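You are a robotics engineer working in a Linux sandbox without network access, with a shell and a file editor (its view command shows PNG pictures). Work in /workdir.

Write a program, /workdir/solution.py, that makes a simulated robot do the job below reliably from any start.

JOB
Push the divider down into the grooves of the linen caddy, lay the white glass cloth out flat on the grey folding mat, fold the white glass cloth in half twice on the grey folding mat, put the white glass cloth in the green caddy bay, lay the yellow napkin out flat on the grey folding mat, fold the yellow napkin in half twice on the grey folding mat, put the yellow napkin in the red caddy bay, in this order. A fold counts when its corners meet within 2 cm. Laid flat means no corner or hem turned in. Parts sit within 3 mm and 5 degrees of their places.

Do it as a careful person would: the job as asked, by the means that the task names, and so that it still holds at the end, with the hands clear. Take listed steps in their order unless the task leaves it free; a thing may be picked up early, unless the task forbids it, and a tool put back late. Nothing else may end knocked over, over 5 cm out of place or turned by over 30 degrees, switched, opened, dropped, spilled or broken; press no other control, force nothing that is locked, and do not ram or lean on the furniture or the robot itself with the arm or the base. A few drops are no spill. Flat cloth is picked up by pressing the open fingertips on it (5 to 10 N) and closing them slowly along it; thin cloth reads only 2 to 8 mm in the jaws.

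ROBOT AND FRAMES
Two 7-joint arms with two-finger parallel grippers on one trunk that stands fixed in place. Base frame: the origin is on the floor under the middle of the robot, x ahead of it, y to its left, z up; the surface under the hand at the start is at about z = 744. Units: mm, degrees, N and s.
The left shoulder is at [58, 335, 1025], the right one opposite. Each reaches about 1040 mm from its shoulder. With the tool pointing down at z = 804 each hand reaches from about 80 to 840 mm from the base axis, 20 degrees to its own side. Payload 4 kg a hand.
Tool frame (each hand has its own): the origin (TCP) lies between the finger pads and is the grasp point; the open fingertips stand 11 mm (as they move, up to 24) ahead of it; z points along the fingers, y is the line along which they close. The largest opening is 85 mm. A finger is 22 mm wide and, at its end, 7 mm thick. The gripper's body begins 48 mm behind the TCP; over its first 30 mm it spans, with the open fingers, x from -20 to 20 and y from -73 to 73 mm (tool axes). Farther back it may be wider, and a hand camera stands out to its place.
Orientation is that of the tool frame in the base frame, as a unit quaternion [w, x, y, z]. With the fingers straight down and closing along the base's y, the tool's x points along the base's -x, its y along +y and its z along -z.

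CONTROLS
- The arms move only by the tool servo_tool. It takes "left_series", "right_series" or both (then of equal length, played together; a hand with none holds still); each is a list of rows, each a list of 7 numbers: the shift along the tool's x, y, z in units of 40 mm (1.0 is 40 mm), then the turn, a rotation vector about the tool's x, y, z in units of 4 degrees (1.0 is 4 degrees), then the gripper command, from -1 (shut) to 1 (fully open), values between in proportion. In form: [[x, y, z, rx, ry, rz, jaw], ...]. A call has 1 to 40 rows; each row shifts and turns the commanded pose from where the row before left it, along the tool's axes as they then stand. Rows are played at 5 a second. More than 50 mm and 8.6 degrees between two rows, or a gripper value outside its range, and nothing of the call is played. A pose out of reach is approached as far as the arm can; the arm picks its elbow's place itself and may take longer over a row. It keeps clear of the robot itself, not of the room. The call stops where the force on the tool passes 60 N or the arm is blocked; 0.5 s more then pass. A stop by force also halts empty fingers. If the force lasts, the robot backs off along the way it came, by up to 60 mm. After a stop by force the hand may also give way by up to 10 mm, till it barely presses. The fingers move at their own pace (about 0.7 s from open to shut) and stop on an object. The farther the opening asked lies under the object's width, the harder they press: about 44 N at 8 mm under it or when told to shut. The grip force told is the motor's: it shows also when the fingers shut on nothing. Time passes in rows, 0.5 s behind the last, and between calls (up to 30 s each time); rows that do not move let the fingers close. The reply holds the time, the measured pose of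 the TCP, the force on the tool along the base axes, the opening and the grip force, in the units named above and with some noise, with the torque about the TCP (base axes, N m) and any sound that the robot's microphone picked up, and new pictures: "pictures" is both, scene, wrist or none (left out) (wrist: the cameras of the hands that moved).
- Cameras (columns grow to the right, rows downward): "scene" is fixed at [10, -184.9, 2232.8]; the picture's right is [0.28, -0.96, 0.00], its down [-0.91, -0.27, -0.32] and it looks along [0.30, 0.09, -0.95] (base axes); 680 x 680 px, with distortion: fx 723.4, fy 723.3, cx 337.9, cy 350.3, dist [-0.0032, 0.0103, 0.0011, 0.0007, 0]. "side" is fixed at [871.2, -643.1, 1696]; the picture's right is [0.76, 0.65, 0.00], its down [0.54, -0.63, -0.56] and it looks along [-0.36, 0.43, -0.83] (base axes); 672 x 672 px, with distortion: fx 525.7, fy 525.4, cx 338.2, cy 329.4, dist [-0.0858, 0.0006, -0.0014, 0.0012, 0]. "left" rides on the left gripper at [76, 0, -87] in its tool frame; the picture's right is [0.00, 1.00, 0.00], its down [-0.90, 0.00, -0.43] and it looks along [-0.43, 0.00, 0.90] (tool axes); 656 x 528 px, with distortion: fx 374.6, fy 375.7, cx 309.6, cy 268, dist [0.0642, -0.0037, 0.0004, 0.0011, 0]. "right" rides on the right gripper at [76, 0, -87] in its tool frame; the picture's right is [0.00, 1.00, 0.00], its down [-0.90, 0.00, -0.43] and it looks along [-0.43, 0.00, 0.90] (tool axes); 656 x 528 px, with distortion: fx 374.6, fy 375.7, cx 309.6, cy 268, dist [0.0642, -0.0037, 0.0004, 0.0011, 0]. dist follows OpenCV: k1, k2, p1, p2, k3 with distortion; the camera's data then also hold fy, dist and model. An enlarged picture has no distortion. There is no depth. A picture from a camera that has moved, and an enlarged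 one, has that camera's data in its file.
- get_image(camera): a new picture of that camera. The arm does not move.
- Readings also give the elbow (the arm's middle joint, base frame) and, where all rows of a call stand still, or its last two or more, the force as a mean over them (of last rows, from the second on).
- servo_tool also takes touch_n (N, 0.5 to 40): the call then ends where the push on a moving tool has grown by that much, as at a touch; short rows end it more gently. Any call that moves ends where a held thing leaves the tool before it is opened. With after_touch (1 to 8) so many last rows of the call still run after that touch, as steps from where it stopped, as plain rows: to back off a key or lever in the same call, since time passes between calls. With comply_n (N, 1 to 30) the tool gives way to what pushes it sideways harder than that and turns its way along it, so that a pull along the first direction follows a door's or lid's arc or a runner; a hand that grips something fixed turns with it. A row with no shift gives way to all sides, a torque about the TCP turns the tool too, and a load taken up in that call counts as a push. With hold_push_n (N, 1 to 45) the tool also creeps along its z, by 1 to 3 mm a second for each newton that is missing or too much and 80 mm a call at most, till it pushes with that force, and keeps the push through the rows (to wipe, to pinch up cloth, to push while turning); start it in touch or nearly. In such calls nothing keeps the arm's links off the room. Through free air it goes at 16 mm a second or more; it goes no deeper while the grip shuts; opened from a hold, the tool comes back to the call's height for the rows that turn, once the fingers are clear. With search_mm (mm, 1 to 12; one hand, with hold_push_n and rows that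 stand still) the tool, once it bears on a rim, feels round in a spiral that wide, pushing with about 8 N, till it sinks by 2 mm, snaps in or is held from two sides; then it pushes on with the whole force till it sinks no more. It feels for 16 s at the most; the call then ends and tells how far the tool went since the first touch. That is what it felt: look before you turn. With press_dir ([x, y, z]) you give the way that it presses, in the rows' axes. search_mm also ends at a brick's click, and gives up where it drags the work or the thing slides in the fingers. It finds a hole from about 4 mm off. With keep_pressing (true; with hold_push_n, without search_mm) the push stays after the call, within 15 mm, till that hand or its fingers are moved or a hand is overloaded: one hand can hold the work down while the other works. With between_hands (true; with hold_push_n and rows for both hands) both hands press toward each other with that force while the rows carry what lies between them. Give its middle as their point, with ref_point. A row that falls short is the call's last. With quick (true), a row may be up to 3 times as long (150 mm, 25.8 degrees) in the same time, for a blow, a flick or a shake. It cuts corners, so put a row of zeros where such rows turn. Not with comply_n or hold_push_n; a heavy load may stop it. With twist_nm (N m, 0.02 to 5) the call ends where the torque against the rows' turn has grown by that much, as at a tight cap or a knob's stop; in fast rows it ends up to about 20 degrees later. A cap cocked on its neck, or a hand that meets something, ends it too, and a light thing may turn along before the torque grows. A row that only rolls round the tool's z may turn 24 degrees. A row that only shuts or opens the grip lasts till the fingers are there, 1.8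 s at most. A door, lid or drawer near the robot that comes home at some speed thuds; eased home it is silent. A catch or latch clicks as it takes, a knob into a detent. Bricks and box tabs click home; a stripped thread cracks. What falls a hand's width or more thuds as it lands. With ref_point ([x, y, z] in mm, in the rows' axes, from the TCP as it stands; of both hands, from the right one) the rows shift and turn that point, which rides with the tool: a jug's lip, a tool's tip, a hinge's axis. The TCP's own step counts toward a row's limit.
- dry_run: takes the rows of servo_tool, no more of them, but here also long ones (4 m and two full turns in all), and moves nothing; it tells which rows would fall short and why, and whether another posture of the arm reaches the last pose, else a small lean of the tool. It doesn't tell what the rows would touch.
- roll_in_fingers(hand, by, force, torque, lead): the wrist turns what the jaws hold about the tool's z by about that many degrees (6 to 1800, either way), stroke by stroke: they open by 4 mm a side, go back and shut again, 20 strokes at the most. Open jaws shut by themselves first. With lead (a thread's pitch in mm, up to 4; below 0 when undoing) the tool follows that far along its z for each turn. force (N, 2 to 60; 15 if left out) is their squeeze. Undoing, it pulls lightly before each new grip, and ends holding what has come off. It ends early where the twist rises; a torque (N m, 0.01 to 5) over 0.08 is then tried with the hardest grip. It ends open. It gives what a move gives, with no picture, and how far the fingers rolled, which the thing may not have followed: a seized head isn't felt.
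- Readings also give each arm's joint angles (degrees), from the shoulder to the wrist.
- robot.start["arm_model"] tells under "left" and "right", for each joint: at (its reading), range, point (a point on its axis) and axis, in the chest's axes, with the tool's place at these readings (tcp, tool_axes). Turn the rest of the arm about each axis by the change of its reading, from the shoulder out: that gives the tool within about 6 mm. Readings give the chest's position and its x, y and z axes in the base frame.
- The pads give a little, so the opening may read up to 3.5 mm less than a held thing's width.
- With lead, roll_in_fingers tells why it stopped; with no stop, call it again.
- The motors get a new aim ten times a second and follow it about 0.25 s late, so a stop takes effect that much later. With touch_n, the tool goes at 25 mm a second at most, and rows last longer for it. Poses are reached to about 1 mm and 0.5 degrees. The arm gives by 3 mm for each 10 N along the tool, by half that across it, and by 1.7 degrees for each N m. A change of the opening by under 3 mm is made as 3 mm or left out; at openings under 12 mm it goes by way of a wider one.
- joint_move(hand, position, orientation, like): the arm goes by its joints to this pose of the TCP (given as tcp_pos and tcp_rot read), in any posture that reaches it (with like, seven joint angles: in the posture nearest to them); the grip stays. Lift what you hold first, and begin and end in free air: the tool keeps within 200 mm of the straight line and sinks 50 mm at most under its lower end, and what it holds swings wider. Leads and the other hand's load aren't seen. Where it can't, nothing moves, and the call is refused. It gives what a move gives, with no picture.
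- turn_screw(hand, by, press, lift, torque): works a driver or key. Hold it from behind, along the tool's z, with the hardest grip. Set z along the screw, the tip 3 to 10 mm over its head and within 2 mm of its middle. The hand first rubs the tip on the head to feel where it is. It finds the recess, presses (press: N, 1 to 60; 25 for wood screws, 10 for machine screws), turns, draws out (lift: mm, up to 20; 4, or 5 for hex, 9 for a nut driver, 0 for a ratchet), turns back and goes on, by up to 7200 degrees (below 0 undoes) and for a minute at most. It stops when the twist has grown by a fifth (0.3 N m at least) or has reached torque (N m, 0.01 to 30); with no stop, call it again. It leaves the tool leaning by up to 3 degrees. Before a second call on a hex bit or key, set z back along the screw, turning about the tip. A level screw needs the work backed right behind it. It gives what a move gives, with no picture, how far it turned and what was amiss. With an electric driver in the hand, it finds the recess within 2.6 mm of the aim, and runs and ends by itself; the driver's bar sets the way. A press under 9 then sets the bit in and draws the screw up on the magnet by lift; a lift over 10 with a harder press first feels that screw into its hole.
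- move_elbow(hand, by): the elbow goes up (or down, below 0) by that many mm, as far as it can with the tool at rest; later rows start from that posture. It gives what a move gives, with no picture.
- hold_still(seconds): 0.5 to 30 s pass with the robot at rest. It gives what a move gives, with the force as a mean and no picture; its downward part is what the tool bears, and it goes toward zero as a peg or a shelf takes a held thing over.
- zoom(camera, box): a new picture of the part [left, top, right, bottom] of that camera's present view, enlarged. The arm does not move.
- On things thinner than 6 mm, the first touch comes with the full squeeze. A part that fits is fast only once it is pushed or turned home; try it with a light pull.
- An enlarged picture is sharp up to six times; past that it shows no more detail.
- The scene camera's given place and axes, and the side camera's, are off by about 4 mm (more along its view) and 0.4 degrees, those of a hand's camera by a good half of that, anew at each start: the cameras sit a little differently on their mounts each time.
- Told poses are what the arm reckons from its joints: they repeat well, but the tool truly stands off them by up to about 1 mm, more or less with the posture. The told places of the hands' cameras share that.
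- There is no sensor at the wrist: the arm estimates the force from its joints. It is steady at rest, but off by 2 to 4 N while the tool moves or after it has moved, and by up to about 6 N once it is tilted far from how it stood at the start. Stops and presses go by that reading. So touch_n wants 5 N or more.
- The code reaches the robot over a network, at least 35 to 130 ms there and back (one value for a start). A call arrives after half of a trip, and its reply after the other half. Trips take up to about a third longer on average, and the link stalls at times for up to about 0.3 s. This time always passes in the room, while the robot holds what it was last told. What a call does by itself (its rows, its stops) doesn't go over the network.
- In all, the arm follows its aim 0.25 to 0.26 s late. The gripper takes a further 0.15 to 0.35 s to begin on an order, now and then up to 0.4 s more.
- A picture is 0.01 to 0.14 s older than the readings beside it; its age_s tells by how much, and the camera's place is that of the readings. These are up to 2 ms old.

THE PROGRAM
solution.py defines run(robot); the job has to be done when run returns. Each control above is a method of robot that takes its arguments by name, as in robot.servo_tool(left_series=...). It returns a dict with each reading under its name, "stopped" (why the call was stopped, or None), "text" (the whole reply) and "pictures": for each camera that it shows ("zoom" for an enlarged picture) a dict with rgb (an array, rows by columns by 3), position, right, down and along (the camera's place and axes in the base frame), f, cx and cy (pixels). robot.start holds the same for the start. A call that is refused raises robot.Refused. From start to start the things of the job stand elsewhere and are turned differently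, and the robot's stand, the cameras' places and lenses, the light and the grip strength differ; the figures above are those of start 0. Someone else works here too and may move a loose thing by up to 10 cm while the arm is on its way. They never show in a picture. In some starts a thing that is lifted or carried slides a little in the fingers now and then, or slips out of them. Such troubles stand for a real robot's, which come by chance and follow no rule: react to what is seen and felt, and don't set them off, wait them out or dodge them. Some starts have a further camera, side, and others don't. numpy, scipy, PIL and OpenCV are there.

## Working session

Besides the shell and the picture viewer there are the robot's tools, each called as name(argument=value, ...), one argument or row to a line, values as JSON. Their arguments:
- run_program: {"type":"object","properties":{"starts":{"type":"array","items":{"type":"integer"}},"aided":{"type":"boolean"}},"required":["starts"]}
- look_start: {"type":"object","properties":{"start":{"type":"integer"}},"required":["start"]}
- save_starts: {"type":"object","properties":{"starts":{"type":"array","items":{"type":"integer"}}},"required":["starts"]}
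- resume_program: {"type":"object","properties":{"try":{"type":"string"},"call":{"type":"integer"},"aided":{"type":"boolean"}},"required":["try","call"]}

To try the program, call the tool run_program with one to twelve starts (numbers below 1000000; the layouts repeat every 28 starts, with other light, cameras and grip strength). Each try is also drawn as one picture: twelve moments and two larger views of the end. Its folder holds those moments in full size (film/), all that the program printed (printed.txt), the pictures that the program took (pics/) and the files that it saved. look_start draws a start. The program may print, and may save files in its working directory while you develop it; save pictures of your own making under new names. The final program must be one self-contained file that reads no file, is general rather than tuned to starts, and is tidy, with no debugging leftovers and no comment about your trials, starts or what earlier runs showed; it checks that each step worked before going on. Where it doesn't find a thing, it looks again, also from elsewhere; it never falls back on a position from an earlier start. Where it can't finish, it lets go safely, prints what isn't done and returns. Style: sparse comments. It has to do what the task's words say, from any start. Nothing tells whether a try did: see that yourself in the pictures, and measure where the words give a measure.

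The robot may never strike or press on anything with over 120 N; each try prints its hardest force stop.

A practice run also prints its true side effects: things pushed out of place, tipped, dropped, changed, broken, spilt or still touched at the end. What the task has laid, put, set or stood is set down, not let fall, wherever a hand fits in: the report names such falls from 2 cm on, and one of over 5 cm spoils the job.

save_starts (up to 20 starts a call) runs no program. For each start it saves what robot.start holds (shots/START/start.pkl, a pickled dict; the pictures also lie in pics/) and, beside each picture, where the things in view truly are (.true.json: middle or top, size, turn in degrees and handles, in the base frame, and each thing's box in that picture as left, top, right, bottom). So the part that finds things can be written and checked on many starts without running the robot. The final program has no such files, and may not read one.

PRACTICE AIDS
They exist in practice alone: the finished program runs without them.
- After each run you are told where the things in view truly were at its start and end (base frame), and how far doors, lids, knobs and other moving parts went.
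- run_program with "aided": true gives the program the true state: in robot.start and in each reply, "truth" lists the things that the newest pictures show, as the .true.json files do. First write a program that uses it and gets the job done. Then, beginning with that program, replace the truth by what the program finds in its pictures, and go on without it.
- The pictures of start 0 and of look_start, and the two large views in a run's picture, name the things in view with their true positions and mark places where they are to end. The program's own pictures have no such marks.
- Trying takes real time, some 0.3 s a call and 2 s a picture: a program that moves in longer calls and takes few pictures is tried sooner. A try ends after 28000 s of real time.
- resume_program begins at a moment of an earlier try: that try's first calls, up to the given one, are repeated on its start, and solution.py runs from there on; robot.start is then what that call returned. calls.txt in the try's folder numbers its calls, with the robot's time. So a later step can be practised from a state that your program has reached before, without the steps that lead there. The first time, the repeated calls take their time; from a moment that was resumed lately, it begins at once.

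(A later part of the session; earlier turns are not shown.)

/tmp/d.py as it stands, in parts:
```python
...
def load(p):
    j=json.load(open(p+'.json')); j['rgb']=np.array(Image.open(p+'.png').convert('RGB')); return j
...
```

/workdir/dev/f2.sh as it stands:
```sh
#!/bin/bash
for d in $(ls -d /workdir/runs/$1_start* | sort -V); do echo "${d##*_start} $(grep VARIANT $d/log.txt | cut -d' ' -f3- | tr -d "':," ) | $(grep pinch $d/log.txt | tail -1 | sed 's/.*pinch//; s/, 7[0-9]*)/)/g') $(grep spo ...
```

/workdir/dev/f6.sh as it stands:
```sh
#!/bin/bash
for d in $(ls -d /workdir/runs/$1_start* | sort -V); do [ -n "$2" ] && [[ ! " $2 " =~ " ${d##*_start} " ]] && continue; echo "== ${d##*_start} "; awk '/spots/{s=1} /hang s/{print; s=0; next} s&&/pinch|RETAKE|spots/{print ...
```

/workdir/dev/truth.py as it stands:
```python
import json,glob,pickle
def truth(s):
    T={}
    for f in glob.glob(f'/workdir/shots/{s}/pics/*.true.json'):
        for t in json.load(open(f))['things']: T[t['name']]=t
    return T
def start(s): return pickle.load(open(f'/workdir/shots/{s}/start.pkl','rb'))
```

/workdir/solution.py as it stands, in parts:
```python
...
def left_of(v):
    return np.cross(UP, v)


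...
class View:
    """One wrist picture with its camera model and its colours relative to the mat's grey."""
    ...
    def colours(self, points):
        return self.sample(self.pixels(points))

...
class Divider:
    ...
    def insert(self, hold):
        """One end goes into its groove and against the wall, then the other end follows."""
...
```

View /workdir/pics/m.png

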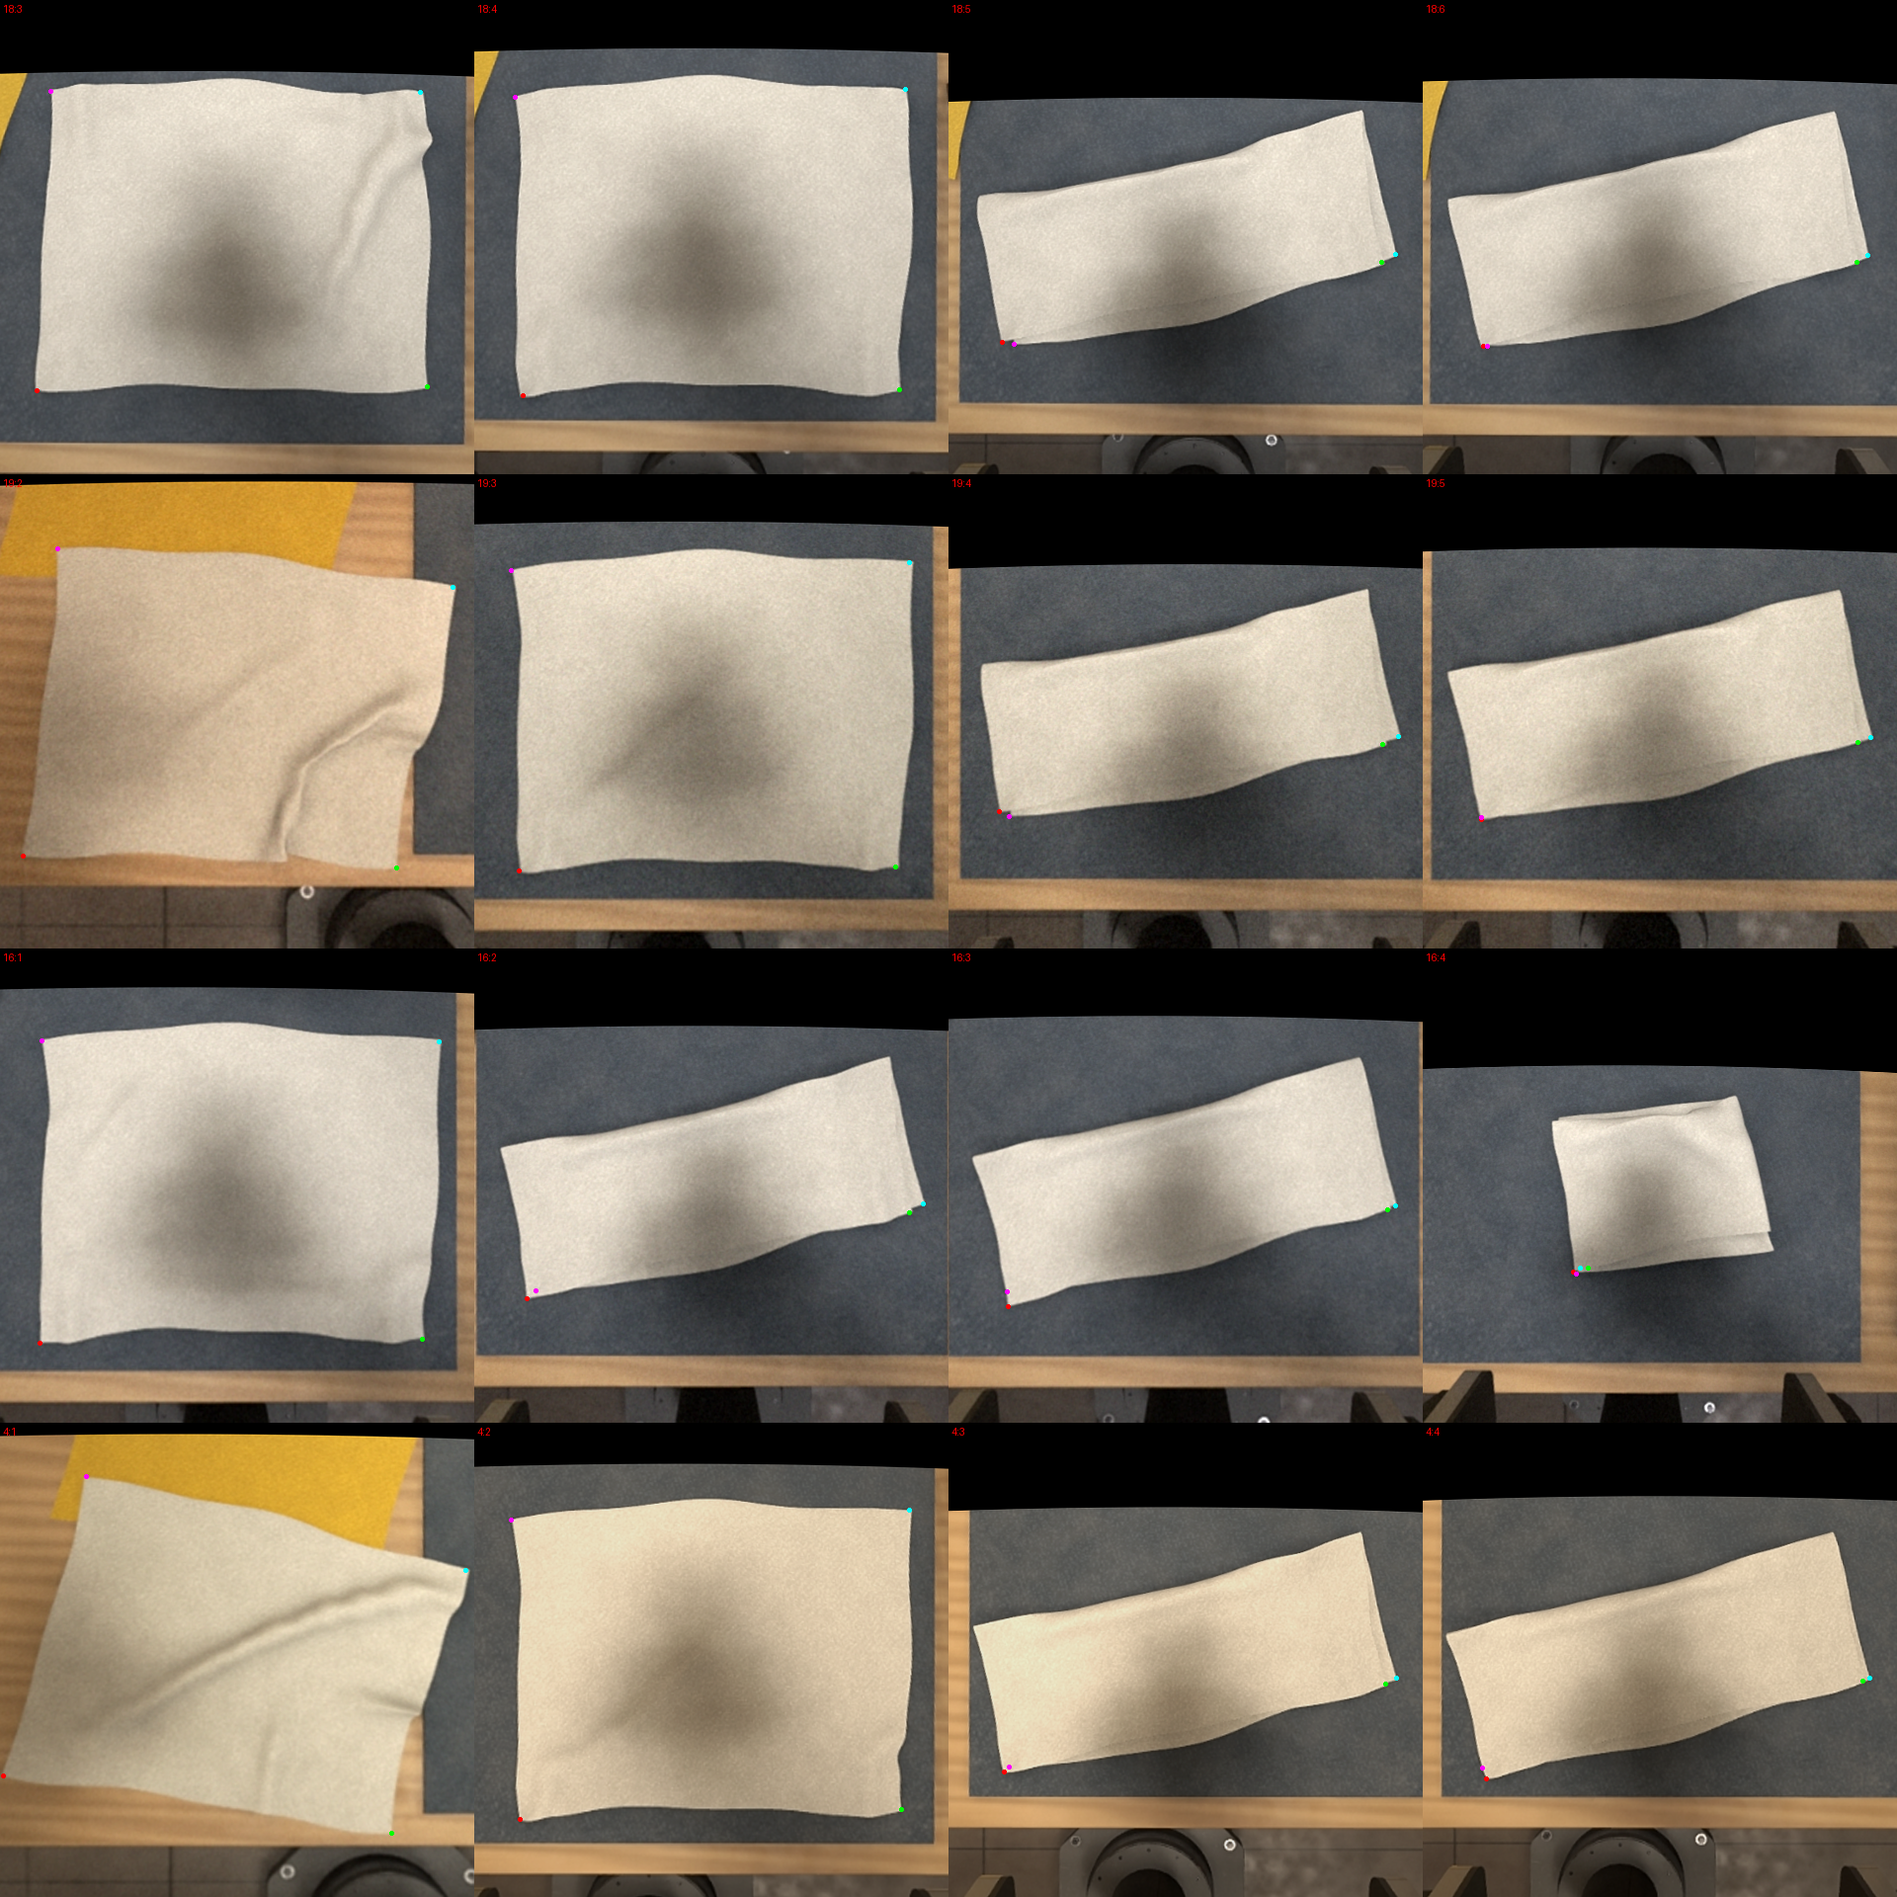

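```bash
cd /workdir && for s in 1 4 14 16 17 19 20 21; do echo "== $s"; awk '/judge/{s=1} s&&/SPREAD|pinch|RETAKE|down \[/{print} /VARIANT/{s=0}' runs/057_start$s/log.txt | sed 's/^\[[0-9]*\] //; s/ at \[.*\] / /; s/ t [0-9]*$//' | tr -d , | cut -c1-90; done; echo; for r in 052 054; do grep -hE "yellow (spots|see a)" runs/${r}_start*/log.txt | sed 's/^\[[0-9]*\] //; s/len.*t [0-9]*//; s/ at \[.*//' | tr -d ,; done
```

```text
== 1
  pinch [(85.1 0.0) (8.4 16.3)]
white gripped a [-7 -3 3 7] b [21 -22 -5 6] SPREAD 43 771.0 0.27
white gate a [-9 0 4 5] b [21 -23 -5 7] SPREAD 44 821.0 0.23
white down a [-10 4 4 2] b [18 -23 -4 9] SPREAD 45 779.0 0.27
  down [(85.1 0.1) (4.0 24.7)]
white see a [-10 4 4 2] b [18 -23 -4 9] SPREAD 45 775.0 0.28
  pinch [(85.1 0.0) (1.5 24.8)]
yellow gripped a [-14 4 2 8] b [15 -3 -6 -6] SPREAD 31 777.0 0.26
yellow gate a [-31 10 10 12] b [-1 0 -1 1] SPREAD 43 834.0 0.23
yellow down a [-26 7 8 11] b [0 0 0 0] SPREAD 45 795.0 0.26
  down [(85.1 0.0) (1.5 25.0)]
yellow see a [-27 7 8 11] b [0 0 0 0] SPREAD 46 776.0 0.28
== 4
  pinch [(85.1 0.0) (4.4 42.4)]
white gripped a [-1 -4 1 4] b [7 -1 -2 -4] SPREAD 12 766.0 0.26
white gate a [-1 -4 0 4] b [7 -1 -2 -4] SPREAD 13 822.0 0.22
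white down a [1 -4 -2 5] b [8 -1 -2 -5] SPREAD 13 781.0 0.25
  down [(85.1 0.1) (4.0 43.5)]
white see a [0 -4 -2 5] b [8 -2 -2 -4] SPREAD 13 769.0 0.27
  pinch [(84.7 0.0) (3.3 43.2)]
yellow gripped a [-1 -8 -6 15] b [3 -23 12 8] SPREAD 38 773.0 0.27
yellow gate a [-4 3 -10 11] b [3 -25 9 13] SPREAD 38 822.0 0.23
yellow down a [-5 -5 -2 12] b [5 -26 11 10] SPREAD 39 783.0 0.26
  down [(84.7 0.1) (2.4 43.4)]
yellow see a [-5 -5 -2 12] b [4 -26 11 10] SPREAD 39 767.0 0.29
== 14
  pinch [(85.3 0.2) (4.0 32.9)]
white gripped a [-3 -2 2 3] b [8 1 0 -9] SPREAD 18 767.0 0.25
white gate a [-2 -2 2 3] b [8 1 0 -10] SPREAD 19 822.0 0.22
white down a [-2 -3 -1 5] b [8 0 -1 -8] SPREAD 17 780.0 0.25
  down [(85.3 0.0) (4.0 32.8)]
white see a [-1 -3 0 5] b [8 0 -1 -8] SPREAD 17 770.0 0.26
  pinch [(85.3 0.0) (9.2 29.9)]
yellow gripped a [12 -15 -11 14] b [6 -6 3 -2] SPREAD 29 769.0 0.26
yellow gate a [4 -8 -10 14] b [11 -10 -2 0] SPREAD 24 826.0 0.2
yellow down a [11 -13 -11 13] b [9 -5 2 -6] SPREAD 27 782.0 0.24
  down [(85.3 0.1) (2.7 9.4)]
yellow see a [10 -12 -12 13] b [9 -6 2 -6] SPREAD 27 771.0 0.27
== 16
  pinch [(85.1 0.0) (4.9 30.7)]
white gripped a [3 -7 -1 4] b [2 -1 -2 2] SPREAD 12 766.0 0.26
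white gate a [4 -7 -1 4] b [3 -1 -3 0] SPREAD 13 824.0 0.23
white down a [2 -4 -1 3] b [7 -3 -5 1] SPREAD 13 780.0 0.26
  down [(85.1 0.1) (4.6 31.6)]
white see a [2 -4 -1 3] b [7 -4 -4 1] SPREAD 13 769.0 0.28
  pinch [(85.1 0.1) (5.3 22.0)]
yellow gripped a [-1 -5 2 4] b [3 -18 0 15] SPREAD 34 769.0 0.28
yellow gate a [-6 7 3 -5] b [3 -18 2 14] SPREAD 34 817.0 0.21
yellow down a [-6 -1 4 3] b [5 -18 0 13] SPREAD 32 777.0 0.26
  down [(85.1 0.0) (2.3 30.4)]
yellow see a [-6 -2 4 4] b [5 -18 0 13] SPREAD 32 774.0 0.28
== 17
  pinch [(85.2 0.1) (0.0 28.7)]
  RETAKE ['right']
  pinch [(85.2 0.1) (2.0 36.1)]
white gripped a [-12 0 6 6] b [9 4 0 -12] SPREAD 28 776.0 0.26
white gate a [-28 4 12 13] b [13 1 -1 -13] SPREAD 49 831.0 0.26
white down a [-28 6 10 12] b [15 1 0 -16] SPREAD 51 788.0 0.28
  down [(85.2 0.1) (1.6 36.6)]
white see a [-28 5 10 12] b [15 1 0 -16] SPREAD 51 778.0 0.29
  pinch [(85.2 0.2) (4.8 4.6)]
yellow gripped a [-1 -2 0 3] b [12 -8 -14 10] SPREAD 26 763.0 0.28
yellow gate a [-8 3 6 -1] b [10 -7 -13 10] SPREAD 27 818.0 0.22
yellow down a [-5 1 3 1] b [14 -10 -13 9] SPREAD 28 777.0 0.26
  down [(85.2 0.0) (2.8 36.1)]
yellow see a [-4 0 2 2] b [14 -10 -13 9] SPREAD 27 765.0 0.29
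== 19
  pinch [(85.2 0.0) (6.5 8.0)]
white gripped a [0 -5 2 2] b [8 -12 1 3] SPREAD 21 773.0 0.26
white gate a [0 -2 2 1] b [9 -13 2 3] SPREAD 22 816.0 0.22
white down a [-4 1 1 2] b [11 -16 1 3] SPREAD 27 781.0 0.25
  down [(85.2 0.0) (6.0 6.6)]
white see a [-4 1 1 2] b [11 -16 1 3] SPREAD 27 778.0 0.26
  pinch [(85.2 0.1) (2.4 31.6)]
yellow gripped a [6 -11 -10 15] b [-5 -16 15 6] SPREAD 34 782.0 0.28
yellow gate a [2 -3 -9 10] b [-1 -20 11 10] SPREAD 33 835.0 0.22
yellow down a [-5 -4 -2 11] b [6 -23 9 8] SPREAD 34 797.0 0.26
  down [(85.2 0.1) (2.4 31.5)]
yellow see a [-5 -4 -2 10] b [6 -23 9 8] SPREAD 34 779.0 0.28
== 20
  pinch [(85.2 0.0) (0.4 44.2)]
  RETAKE ['right']
  pinch [(85.2 0.1) (2.4 43.7)]
white gripped a [-13 4 8 1] b [10 4 1 -14] SPREAD 28 769.0 0.26
white gate a [-15 7 7 1] b [8 5 3 -15] SPREAD 28 820.0 0.23
white down a [-16 10 5 1] b [9 4 4 -18] SPREAD 31 785.0 0.26
  down [(85.2 0.0) (2.4 43.7)]
white see a [-15 9 4 1] b [10 5 4 -18] SPREAD 32 777.0 0.28
  pinch [(85.2 0.1) (2.9 43.6)]
yellow gripped a [5 -5 -2 3] b [12 -6 -10 4] SPREAD 24 776.0 0.27
yellow gate a [-4 0 4 1] b [13 -7 -10 4] SPREAD 25 821.0 0.21
yellow down a [-1 -2 1 2] b [16 -6 -11 2] SPREAD 27 784.0 0.25
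  down [(85.2 0.1) (2.9 43.5)]
yellow see a [-1 -2 0 2] b [16 -6 -11 2] SPREAD 27 781.0 0.27
== 21
  pinch [(85.2 0.1) (5.2 23.9)]
white gripped a [2 -7 1 4] b [3 -1 -1 0] SPREAD 12 765.0 0.26
white gate a [2 -7 0 4] b [4 -1 -2 -1] SPREAD 11 823.0 0.23
white down a [-1 -3 0 4] b [7 -3 -3 0] SPREAD 11 781.0 0.25
  down [(85.2 0.1) (4.8 23.8)]
white see a [0 -4 -1 4] b [7 -3 -2 -1] SPREAD 11 769.0 0.26
  pinch [(85.2 0.1) (2.0 24.2)]
yellow gripped a [16 -19 -15 17] b [-10 -23 22 10] SPREAD 49 788.0 0.27
yellow gate a [11 -14 -15 19] b [2 -29 16 10] SPREAD 50 843.0 0.21
yellow down a [9 -24 -5 21] b [2 -17 15 0] SPREAD 48 804.0 0.27
  down [(85.2 0.2) (2.0 23.7)]
yellow see a [9 -24 -5 21] b [2 -17 15 0] SPREAD 48 783.0 0.3

yellow spots gapL [2 -2] gapR [-1 10]  [[129 5] [-9 4]]
yellow see a [4 -4 -2 2] b [5 0 -2 -2] SPREAD 9
yellow see a [-4 -1 -1 5] b [9 -2 -4 -4] SPREAD 16
yellow spots gapL [12 -6] gapR [-2 5]  [[130 3] [-8 2]]
yellow see a [-1 4 9 -12] b [21 -22 -15 17] SPREAD 43
yellow see a [-1 4 9 -12] b [21 -22 -15 17] SPREAD 43
yellow see a [-25 13 21 -9] b [34 -26 -21 13] SPREAD 72
yellow spots gapL [9 -4] gapR [-2 5]  [[130 5] [-7 4]]
yellow see a [7 -5 0 -2] b [2 -3 1 0] SPREAD 15
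yellow see a [-1 -3 1 3] b [9 -7 -2 0] SPREAD 18
yellow spots gapL [8 -5] gapR [-5 6]  [[128 4] [-9 3]]
yellow see a [0 1 1 -3] b [-13 12 11 -9] SPREAD 25
yellow see a [-14 9 9 -5] b [-1 5 5 -10] SPREAD 24
yellow spots gapL [14 -9] gapR [-1 4]  [[129 4] [-7 2]]
yellow see a [5 -6 -1 1] b [1 -1 -3 3] SPREAD 12
yellow see a [-2 0 1 2] b [6 -4 -4 3] SPREAD 11
yellow spots gapL [14 -5] gapR [0 7]  [[128 4] [-9 3]]
yellow see a [10 -17 3 5] b [6 -11 0 6] SPREAD 32
yellow see a [2 -34 16 17] b [8 3 -10 -2] SPREAD 52
yellow spots gapL [16 -2] gapR [1 5]  [[130 5] [-7 3]]
yellow spots gapL [8 -7] gapR [0 6]  [[130 4] [-6 1]]
yellow see a [30 -23 -10 2] b [-30 18 13 -1] SPREAD 72
yellow spots gapL [14 -5] gapR [-4 3]  [[125 4] [-10 5]]
yellow see a [25 -19 -9 3] b [-13 -8 14 7] SPREAD 44
yellow see a [19 -16 -7 4] b [1 -14 8 6] SPREAD 39
yellow see a [21 -18 -8 5] b [0 -13 9 4] SPREAD 41
yellow see a [12 -21 -1 11] b [3 -4 2 -1] SPREAD 34
```

```bash
cd /workdir && cat dev/shape.py | head -40; cat dev/cp.py
```

```text
import sys; sys.path.insert(0,'/workdir/dev')
from truth import *
exec(open('/workdir/dev/motion.py').read()); exec(open('/workdir/dev/view.py').read())
np.set_printoptions(linewidth=200,precision=1,suppress=True)
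ts=np.linspace(.03,.97,17)
for name in ('white glass cloth','yellow napkin'):
    prof={i:[] for i in range(4)}
    for s in range(28):
        T=truth(s); st=start(s); C=np.array(T[name]['own_corners'])
        for cam in ('left','side','scene'):
            if cam not in st['pictures']: continue
            v=View(st['pictures'][cam]); L=np.log(v.rgb.astype(np.float32)+4)
            f=L[...,2]-L[...,0] if name[0]=='w' else L[...,1]-L[...,2]
            for i in range(4):
                p,q=C[i],C[(i+1)%4]
                if min(p[2],q[2])<739: continue
                out=np.cross(unit(q-p),UP); r=np.arange(-45,45,.5)
                G=p+(q-p)*ts[:,None,None]+out*r[None,:,None]; px=v.pixels(G)
                if px.min()<2 or px[...,0].max()>v.rgb.shape[1]-2 or px[...,1].max()>v.rgb.shape[0]-2: continue
                g=sum(v.sample(f,G+unit(q-p)*k) for k in (-4,-2,0,2,4))/5
                d=-ndimage.gaussian_filter1d(g,4,axis=1,order=1); e=r[d.argmax(1)]
                e=e-np.interp(ts,[ts[0],ts[-1]],[e[0],e[-1]])
                if np.abs(np.diff(e,2)).max()<7: prof[i].append(e)
    print(name)
    for i in range(4):
        P=np.array(prof[i]); print(' edge',i,(i+1)%4,len(P),np.median(P,0) if len(P) else None)
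# cp.py COLS SIZE half files... rectified close-ups (zoom if present) in packet frame: a up, b left
import sys,glob,pickle; sys.path.insert(0,'/workdir')
from solution import *
from PIL import Image, ImageDraw
cols,size,half=int(sys.argv[1]),int(sys.argv[2]),float(sys.argv[3]); tiles=[]
for f in sys.argv[4:]:
    n=pickle.load(open(f,'rb')); pic=n.get('zoom') or n['picture']
    v=View(pic,n['mount'],n['grey']); C=n['C']; way=n['way']; c=C.mean(0)+way*half*.3+left_of(way)*half*.3
    st=2*half/size; G=grid(c,(half,half),c[2]+1,st,-way)[::-1,::-1]
    px=v.pixels(G).astype(np.float32); im=cv2.remap(np.asarray(pic['rgb']),px[...,0],px[...,1],cv2.INTER_CUBIC).astype(float)
    im=np.clip(im*245/max(1,np.percentile(im,99.5)),0,255).astype(np.uint8)
    I_=Image.fromarray(im[:size,:size]); d=ImageDraw.Draw(I_)
    for k,p in enumerate(C):
        x,y=(half-(p-c)@left_of(-way))/st,(half-(p-c)@-way)/st; d.ellipse([x-2,y-2,x+2,y+2],fill=['red','lime','cyan','magenta'][k])
    d.text((3,3),f[5:],fill='red'); tiles.append(I_)
M=Image.new('RGB',(cols*size,-(-len(tiles)//cols)*size))
for k,t in enumerate(tiles): M.paste(t,(k%cols*size,k//cols*size))
M.save('/workdir/pics/m.png')
```

```bash
cd /workdir && for r in 047 052 054; do for d in runs/${r}_start*; do grep -B3 " gripped" $d/log.txt | grep -E "pinch|gripped|shut" | sed 's/^\[[0-9]*\] //; s/ at \[.*\] / /; s/ t [0-9]*$//; s/\[(8[45][^)]*), /[/' | tr -d , | tr '\n' ' ' | sed 's/  *shut/\nshut/g'; done; done | cut -c1-120; echo; python3 dev/cp.py 4 440 120 runs/057_start17/close_white* runs/057_start20/close_white* runs/057_start1/close_yellow* runs/057_start4/close_white* runs/057_start14/close_white* runs/057_start16/close_white* runs/057_start17/close_yellow* runs/057_start20/close_yellow*
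```

```text
  pinch [(3.6 11.3 746)] white gripped a [1 -10 6 2] b [-8 -1 12 -3] SPREAD 21 782.0 0.26   pinch [(6.4 8.9 747)] yellow
shut [(4.4 43.9)]   pinch [(4.4 43.9)] white gripped a [3 -7 0 4] b [2 6 -4 -3] SPREAD 15 775.0 0.26 
shut [(5.9 12.9)]   pinch [(4.4 36.8)] white gripped a [3 -6 -2 4] b [3 5 -4 -3] SPREAD 12 775.0 0.26
shut [(3.3 5.0)]   pinch [(1.5 42.9)] yellow gripped a [19 -16 -6 4] b [1 -15 8 5] SPREAD 38 775.0 0.25 
```

View /workdir/pics/m.png

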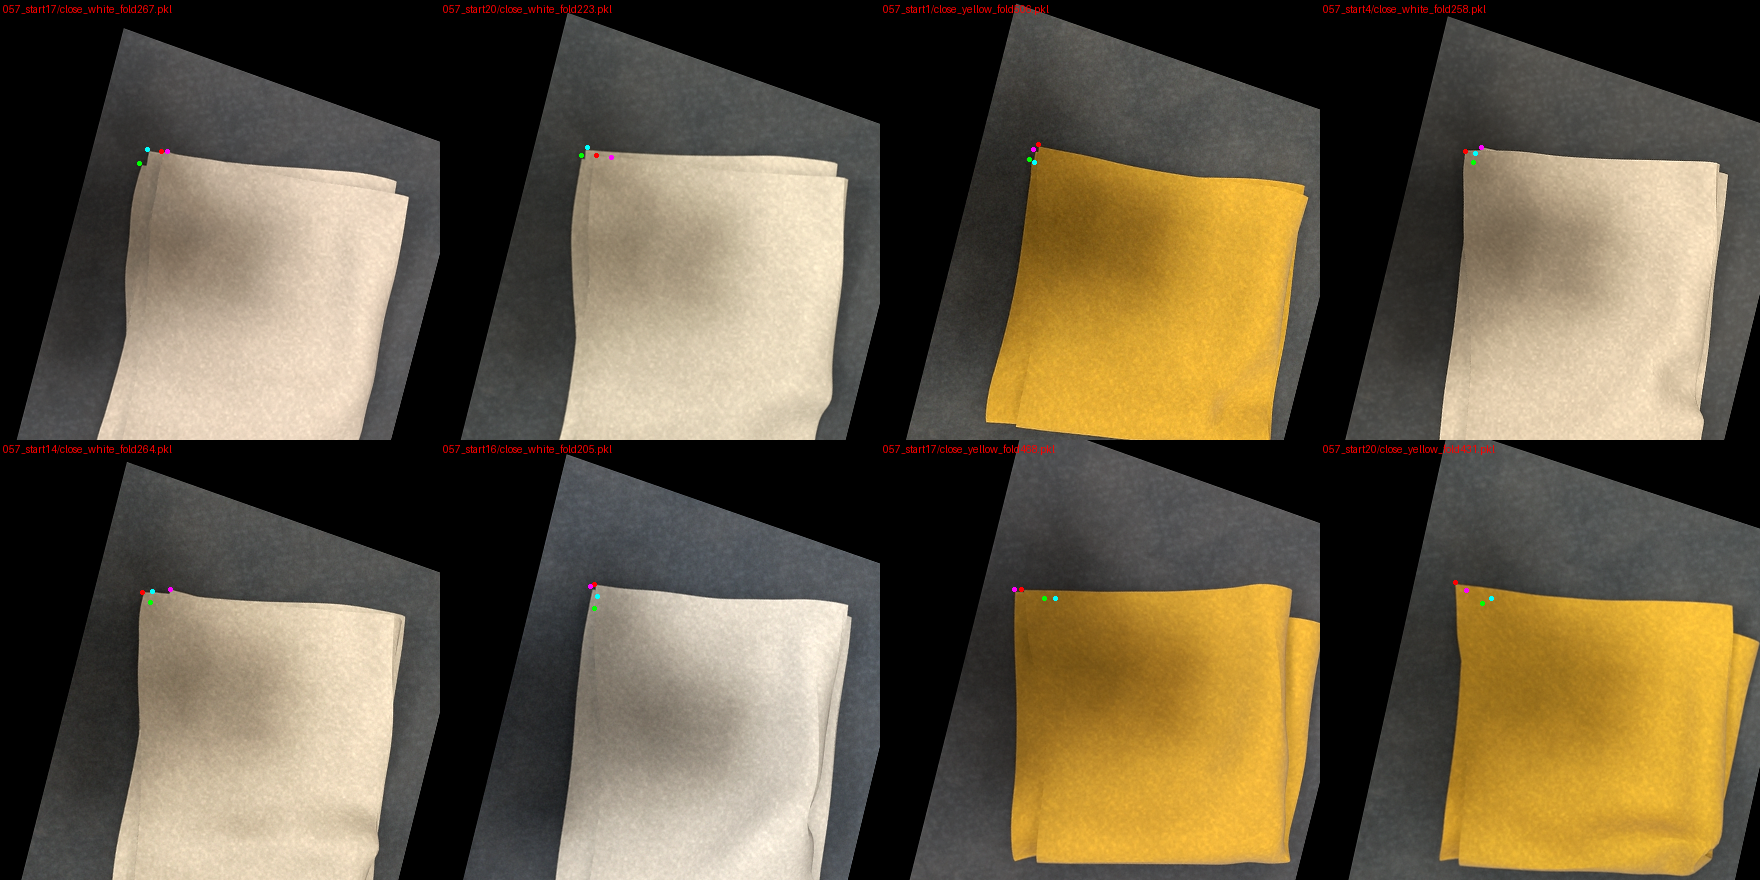

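```bash
cd /workdir && cat > /tmp/kink.py <<'EOF'
import sys,glob,pickle; sys.path.insert(0,'/workdir')
from solution import *
from PIL import Image, ImageDraw
fs=sys.argv[1:]
W=900; M=Image.new('RGB',(2*W,150*len(fs)),'white'); D=ImageDraw.Draw(M)
for k,f in enumerate(fs):
    n=pickle.load(open(f,'rb')); v=View(n['zoom'],n['mount'],n['grey']); C=n['C']; way=n['way']; u=left_of(way); c=C[0]
    for col,(al,out) in enumerate(((u,-way),(way,-u))):
        s=np.arange(-10,170,.25); r=np.arange(-25,25,.1)
        G=c+s[:,None,None]*al+r[None,:,None]*out
        im=v.colours(G)[...,0]; g=-ndimage.gaussian_filter(im,(3,4),order=(0,1))
        j=g.argmax(1).clip(6,len(r)-7); w=np.array([g[i,j[i]-5:j[i]+6] for i in range(len(s))]).clip(0)**2
        e=r[j]+(w*np.arange(-5,6)).sum(1)/(w.sum(1)+1e-12)*.1
        sl=np.degrees(ndimage.gaussian_filter1d(e,4,order=1)/.25)
        y=k*150+75; x0=col*W
        for t in range(0,171,10): D.line([(x0+(t+10)*5,y-70),(x0+(t+10)*5,y+70)],fill=(150,150,255) if t%50==0 else (225,225,225))
        D.line([(x0+(a+10)*5,y-np.clip(b,-17,17)*4) for a,b in zip(s,sl)],fill='red'); D.text((x0+3,y-70),f[5:],fill='black')
M.save('/workdir/pics/m.png'); print(n['zoom']['rgb'].shape, n['zoom']['f'])
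EOF
python3 /tmp/kink.py runs/057_start4/close_white* runs/057_start14/close_white* runs/057_start16/close_white* runs/057_start21/close_white*  runs/057_start1/close_yellow* runs/057_start17/close_yellow* runs/057_start20/close_yellow*
```

```text
(527, 656, 3) 827.5
```

View /workdir/pics/m.png

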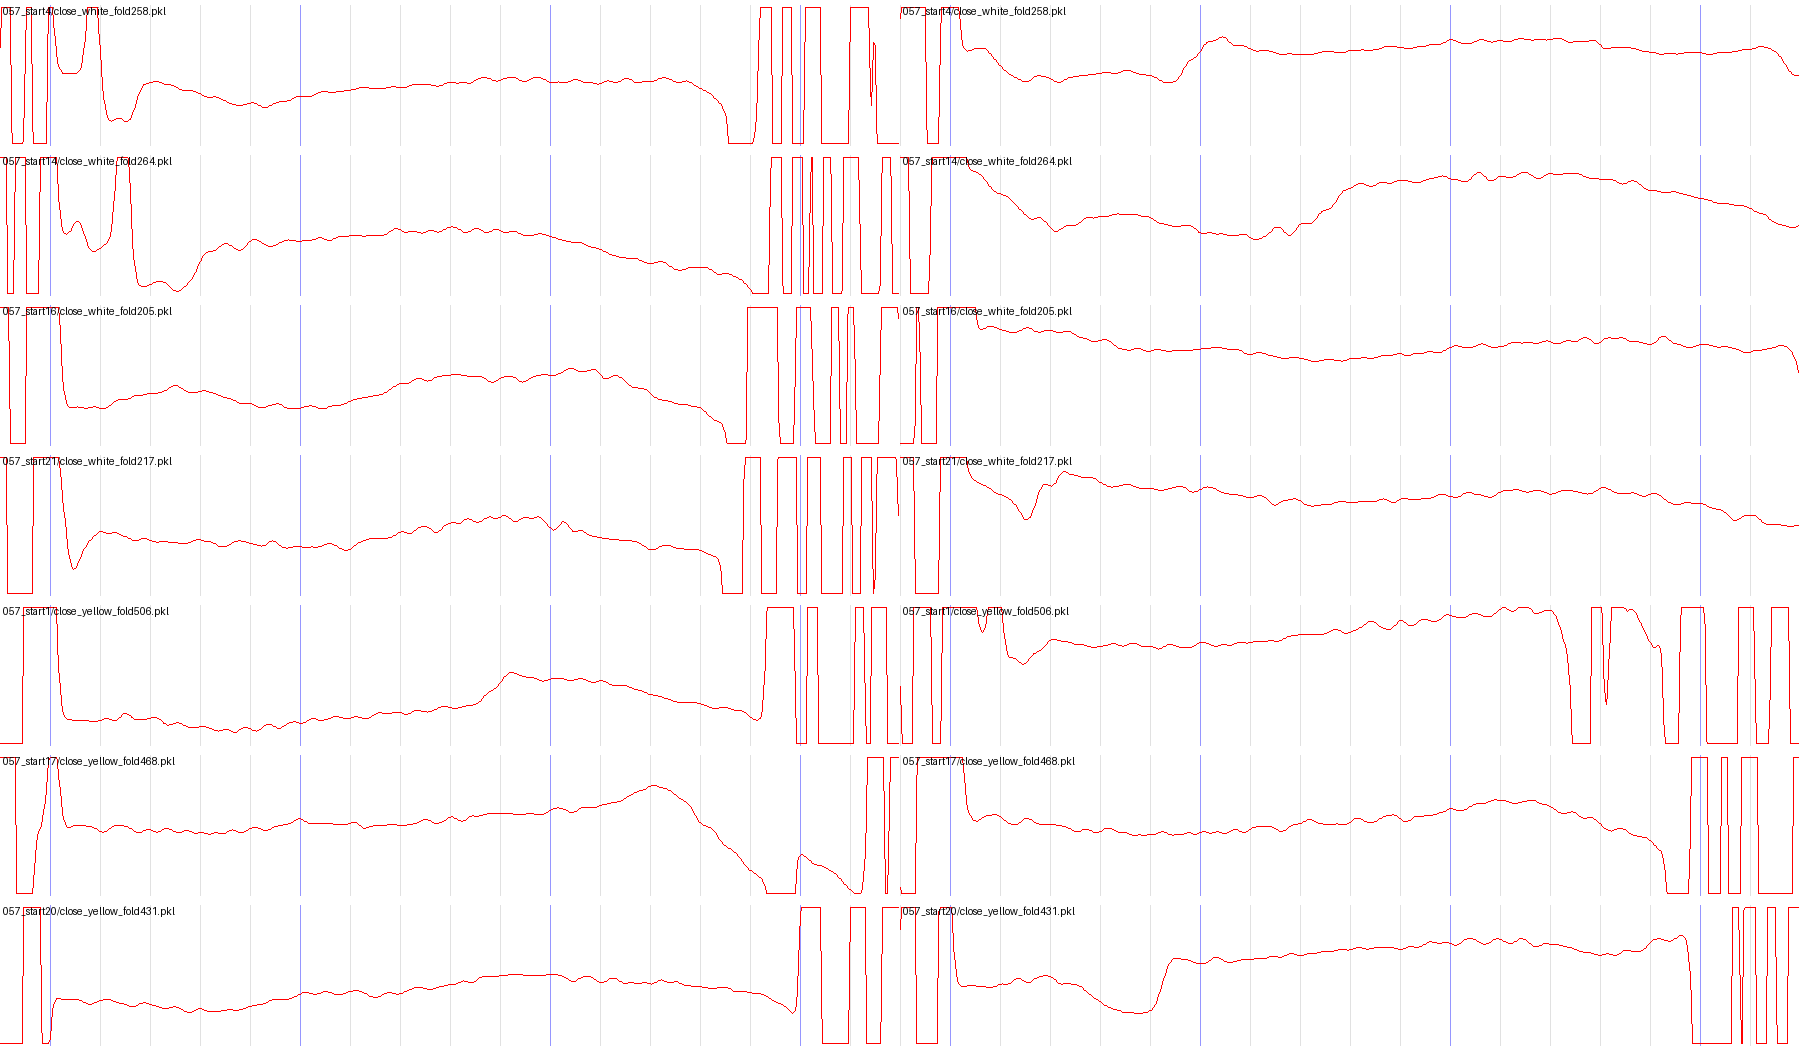

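```bash
cd /workdir && for r in 052 054 057; do for d in runs/${r}_start*; do awk -v n=${d#runs/} '/yellow spots/{s=1; printf "%s ", n} s&&/shut|pinch|stopped \[|hang s|yellow see a|spots/{sub(/^\[[0-9]*\] /,""); sub(/ at \[.*/,""); sub(/len.* t [0-9]*/,""); sub(/hang s.*z \[[^]]*\]/,"hang"); gsub(/,/,""); printf "%s|", $0} s&&/yellow see/{s=0; print ""}' $d/log.txt; done; done | sed 's/yellow //g; s/  */ /g' | cut -c1-330
```

```text
052_start12 spots gapL [2 -2] gapR [-1 10] [[129 5] [-9 4]]| stopped [(16.4 0.0) (16.0 0.5)]| pinch [(4.4 4.7 746) (1.6 28.7 746)]| hang [(4.4 4.1) (1.2 29.0)]|see a [4 -4 -2 2] b [5 0 -2 -2] SPREAD 9|
052_start14 spots gapL [12 -6] gapR [-2 5] [[130 3] [-8 2]]| pinch [(3.6 9.6 746) (3.1 8.9 746)]| hang [(3.6 9.2) (2.1 4.9)]|see a [-1 4 9 -12] b [21 -22 -15 17] SPREAD 43|
052_start16 spots gapL [9 -4] gapR [-2 5] [[130 5] [-7 4]]| pinch [(3.4 9.6 747) (1.9 7.0 745)]| hang [(2.3 6.1) (1.9 6.7)]|see a [7 -5 0 -2] b [2 -3 1 0] SPREAD 15|
052_start18 spots gapL [8 -5] gapR [-5 6] [[128 4] [-9 3]]| pinch [(2.8 4.6 746) (2.0 5.3 745)]| hang [(2.0 42.1) (2.0 5.6)]|see a [0 1 1 -3] b [-13 12 11 -9] SPREAD 25|
052_start3 spots gapL [14 -9] gapR [-1 4] [[129 4] [-7 2]]| pinch [(2.3 7.8 746) (2.0 9.2 745)]| hang [(2.0 7.3) (2.0 8.9)]|see a [5 -6 -1 1] b [1 -1 -3 3] SPREAD 12|
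052_start6 spots gapL [14 -5] gapR [0 7] [[128 4] [-9 3]]| pinch [(4.1 3.7 746) (1.9 7.1 745)]| hang [(2.4 25.9) (1.9 7.0)]|see a [10 -17 3 5] b [6 -11 0 6] SPREAD 32|
054_start2 spots gapL [16 -2] gapR [1 5] [[130 5] [-7 3]]| shut [(2.3 5.7) (1.2 0.7)]| pinch [(1.6 43.6) (0.0 35.2)]|
054_start4 spots gapL [8 -7] gapR [0 6] [[130 4] [-6 1]]| shut [(4.0 5.4) (1.5 42.6)]| pinch [(2.4 42.7) (1.5 42.7)]| hang [(2.4 43.1) (1.5 42.9)]|see a [30 -23 -10 2] b [-30 18 13 -1] SPREAD 72|
054_start4 spots gapL [14 -5] gapR [-4 3] [[125 4] [-10 5]]| shut [(2.9 43.0) (2.4 12.1)]| pinch [(2.9 42.4) (2.0 43.1)]| hang [(2.9 42.9) (2.0 42.5)]|see a [25 -19 -9 3] b [-13 -8 14 7] SPREAD 44|
057_start1 spots gapL [12 -5] gapR [-1 5] [[129 5] [-9 3]]| shut [(4.4 6.5) (4.4 3.2)]| pinch [(2.9 17.6) (1.5 24.6)]| shut [(2.5 24.5) (1.5 24.8)]| pinch [(2.5 24.5) (1.5 24.8)]| hang [(2.5 24.7) (1.5 25.1)]|see a [5 -3 -5 3] b [-3 3 0 0] SPREAD 10|
057_start12 spots gapL [16 -19] gapR [-35 -12] [[130 3] [-18 3]]| shut [(3.2 5.6) (2.0 13.2)]| pinch [(2.0 28.5) (1.6 28.9)]| hang [(2.0 29.1) (1.6 28.6)]|see a [8 -9 -17 19] b [0 -18 16 2] SPREAD 38|
057_start14 spots gapL [12 -8] gapR [-7 -3] [[126 3] [-11 3]]| shut [(4.0 12.3) (2.1 6.8)]| pinch [(2.7 32.9) (1.7 32.4)]| hang [(2.7 32.7) (1.7 32.3)]|see a [20 -17 -15 11] b [-1 -4 5 0] SPREAD 37|
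057_start16 spots gapL [-1 4] gapR [1 13] [[130 3] [-12 5]]| shut [(3.0 15.0) (2.3 3.4)]| pinch [(2.7 30.9) (1.5 30.6)]| hang [(2.7 30.6) (1.5 30.5)]|see a [2 -6 1 3] b [2 -17 1 15] SPREAD 33|
057_start17 spots gapL [12 -8] gapR [-1 4] [[130 3] [-7 2]]| shut [(2.0 8.1) (2.8 4.2)]| pinch [(1.6 35.9) (1.6 35.7)]| hang [(1.6 35.4) (1.6 35.9)]|see a [2 -3 -2 2] b [7 -6 -12 11] SPREAD 23|
057_start18 spots gapL [12 -17] gapR [-33 -9] [[132 4] [-17 2]]| shut [(7.2 22.9) (2.0 11.0)]| pinch [(7.2 23.6) (1.5 42.1)]| shut [(4.0 41.7) (1.5 41.7)]| pinch [(4.0 41.7) (1.5 41.7)]| shut [(4.0 10.0) (1.5 42.2)]| pinch [(2.5 41.4) (1.5 42.6)]| hang [(2.5 42.0) (1.5 42.4)]|see a [18 -23 -15 19] b [-14 -8 19 4] SPREAD 47|
057_start19 spots gapL [15 -16] gapR [-34 -13] [[129 4] [-18 5]]| shut [(4.1 7.3) (1.5 31.9)]| pinch [(2.4 31.3) (1.5 31.7)]| hang [(2.4 31.8) (1.5 31.8)]|see a [11 -17 -14 20] b [-5 -16 14 6] SPREAD 43|
057_start20 spots gapL [16 -1] gapR [0 3] [[129 5] [-9 3]]| shut [(2.4 9.9) (1.6 43.9)]| pinch [(1.6 43.3) (1.6 43.6)]| hang [(1.6 43.6) (1.6 43.8)]|see a [6 -5 -2 2] b [10 -5 -9 4] SPREAD 21|
057_start21 spots gapL [9 -20] gapR [-36 -13] [[125 5] [-21 6]]| shut [(2.4 24.7) (2.0 6.2)]| pinch [(2.4 23.8) (1.6 23.1)]| hang [(2.4 23.5) (1.6 24.3)]|see a [20 -21 -16 17] b [-18 -22 26 14] SPREAD 56|
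057_start3 spots gapL [14 -16] gapR [-33 -10] [[133 6] [-16 5]]| stopped [(16.5 0.4) (16.5 0.5)]| shut [(1.7 35.8) (1.7 36.1)]| pinch [(1.7 35.8) (1.7 36.1)]| hang [(1.7 35.4) (1.7 35.8)]|see a [4 -1 -16 14] b [-4 -26 19 11] SPREAD 47|
057_start4 spots gapL [17 -21] gapR [-35 -11] [[130 3] [-17 2]]| shut [(7.9 23.1) (2.0 11.7)]| pinch [(7.9 23.0) (1.5 42.6)]| shut [(3.5 5.5) (1.5 42.9)]| pinch [(2.4 42.8) (1.5 42.6)]| hang [(2.4 42.6) (1.5 42.7)]|see a [13 -18 -15 20] b [-5 -19 16 7] SPREAD 45|
057_start6 spots gapL [5 9] gapR [16 14] [[129 5] [-9 2]]| shut [(4.3 5.2) (1.9 5.2)]| pinch [(1.7 25.9) (1.7 25.8)]| hang [(1.7 26.0) (1.7 25.7)]|
```

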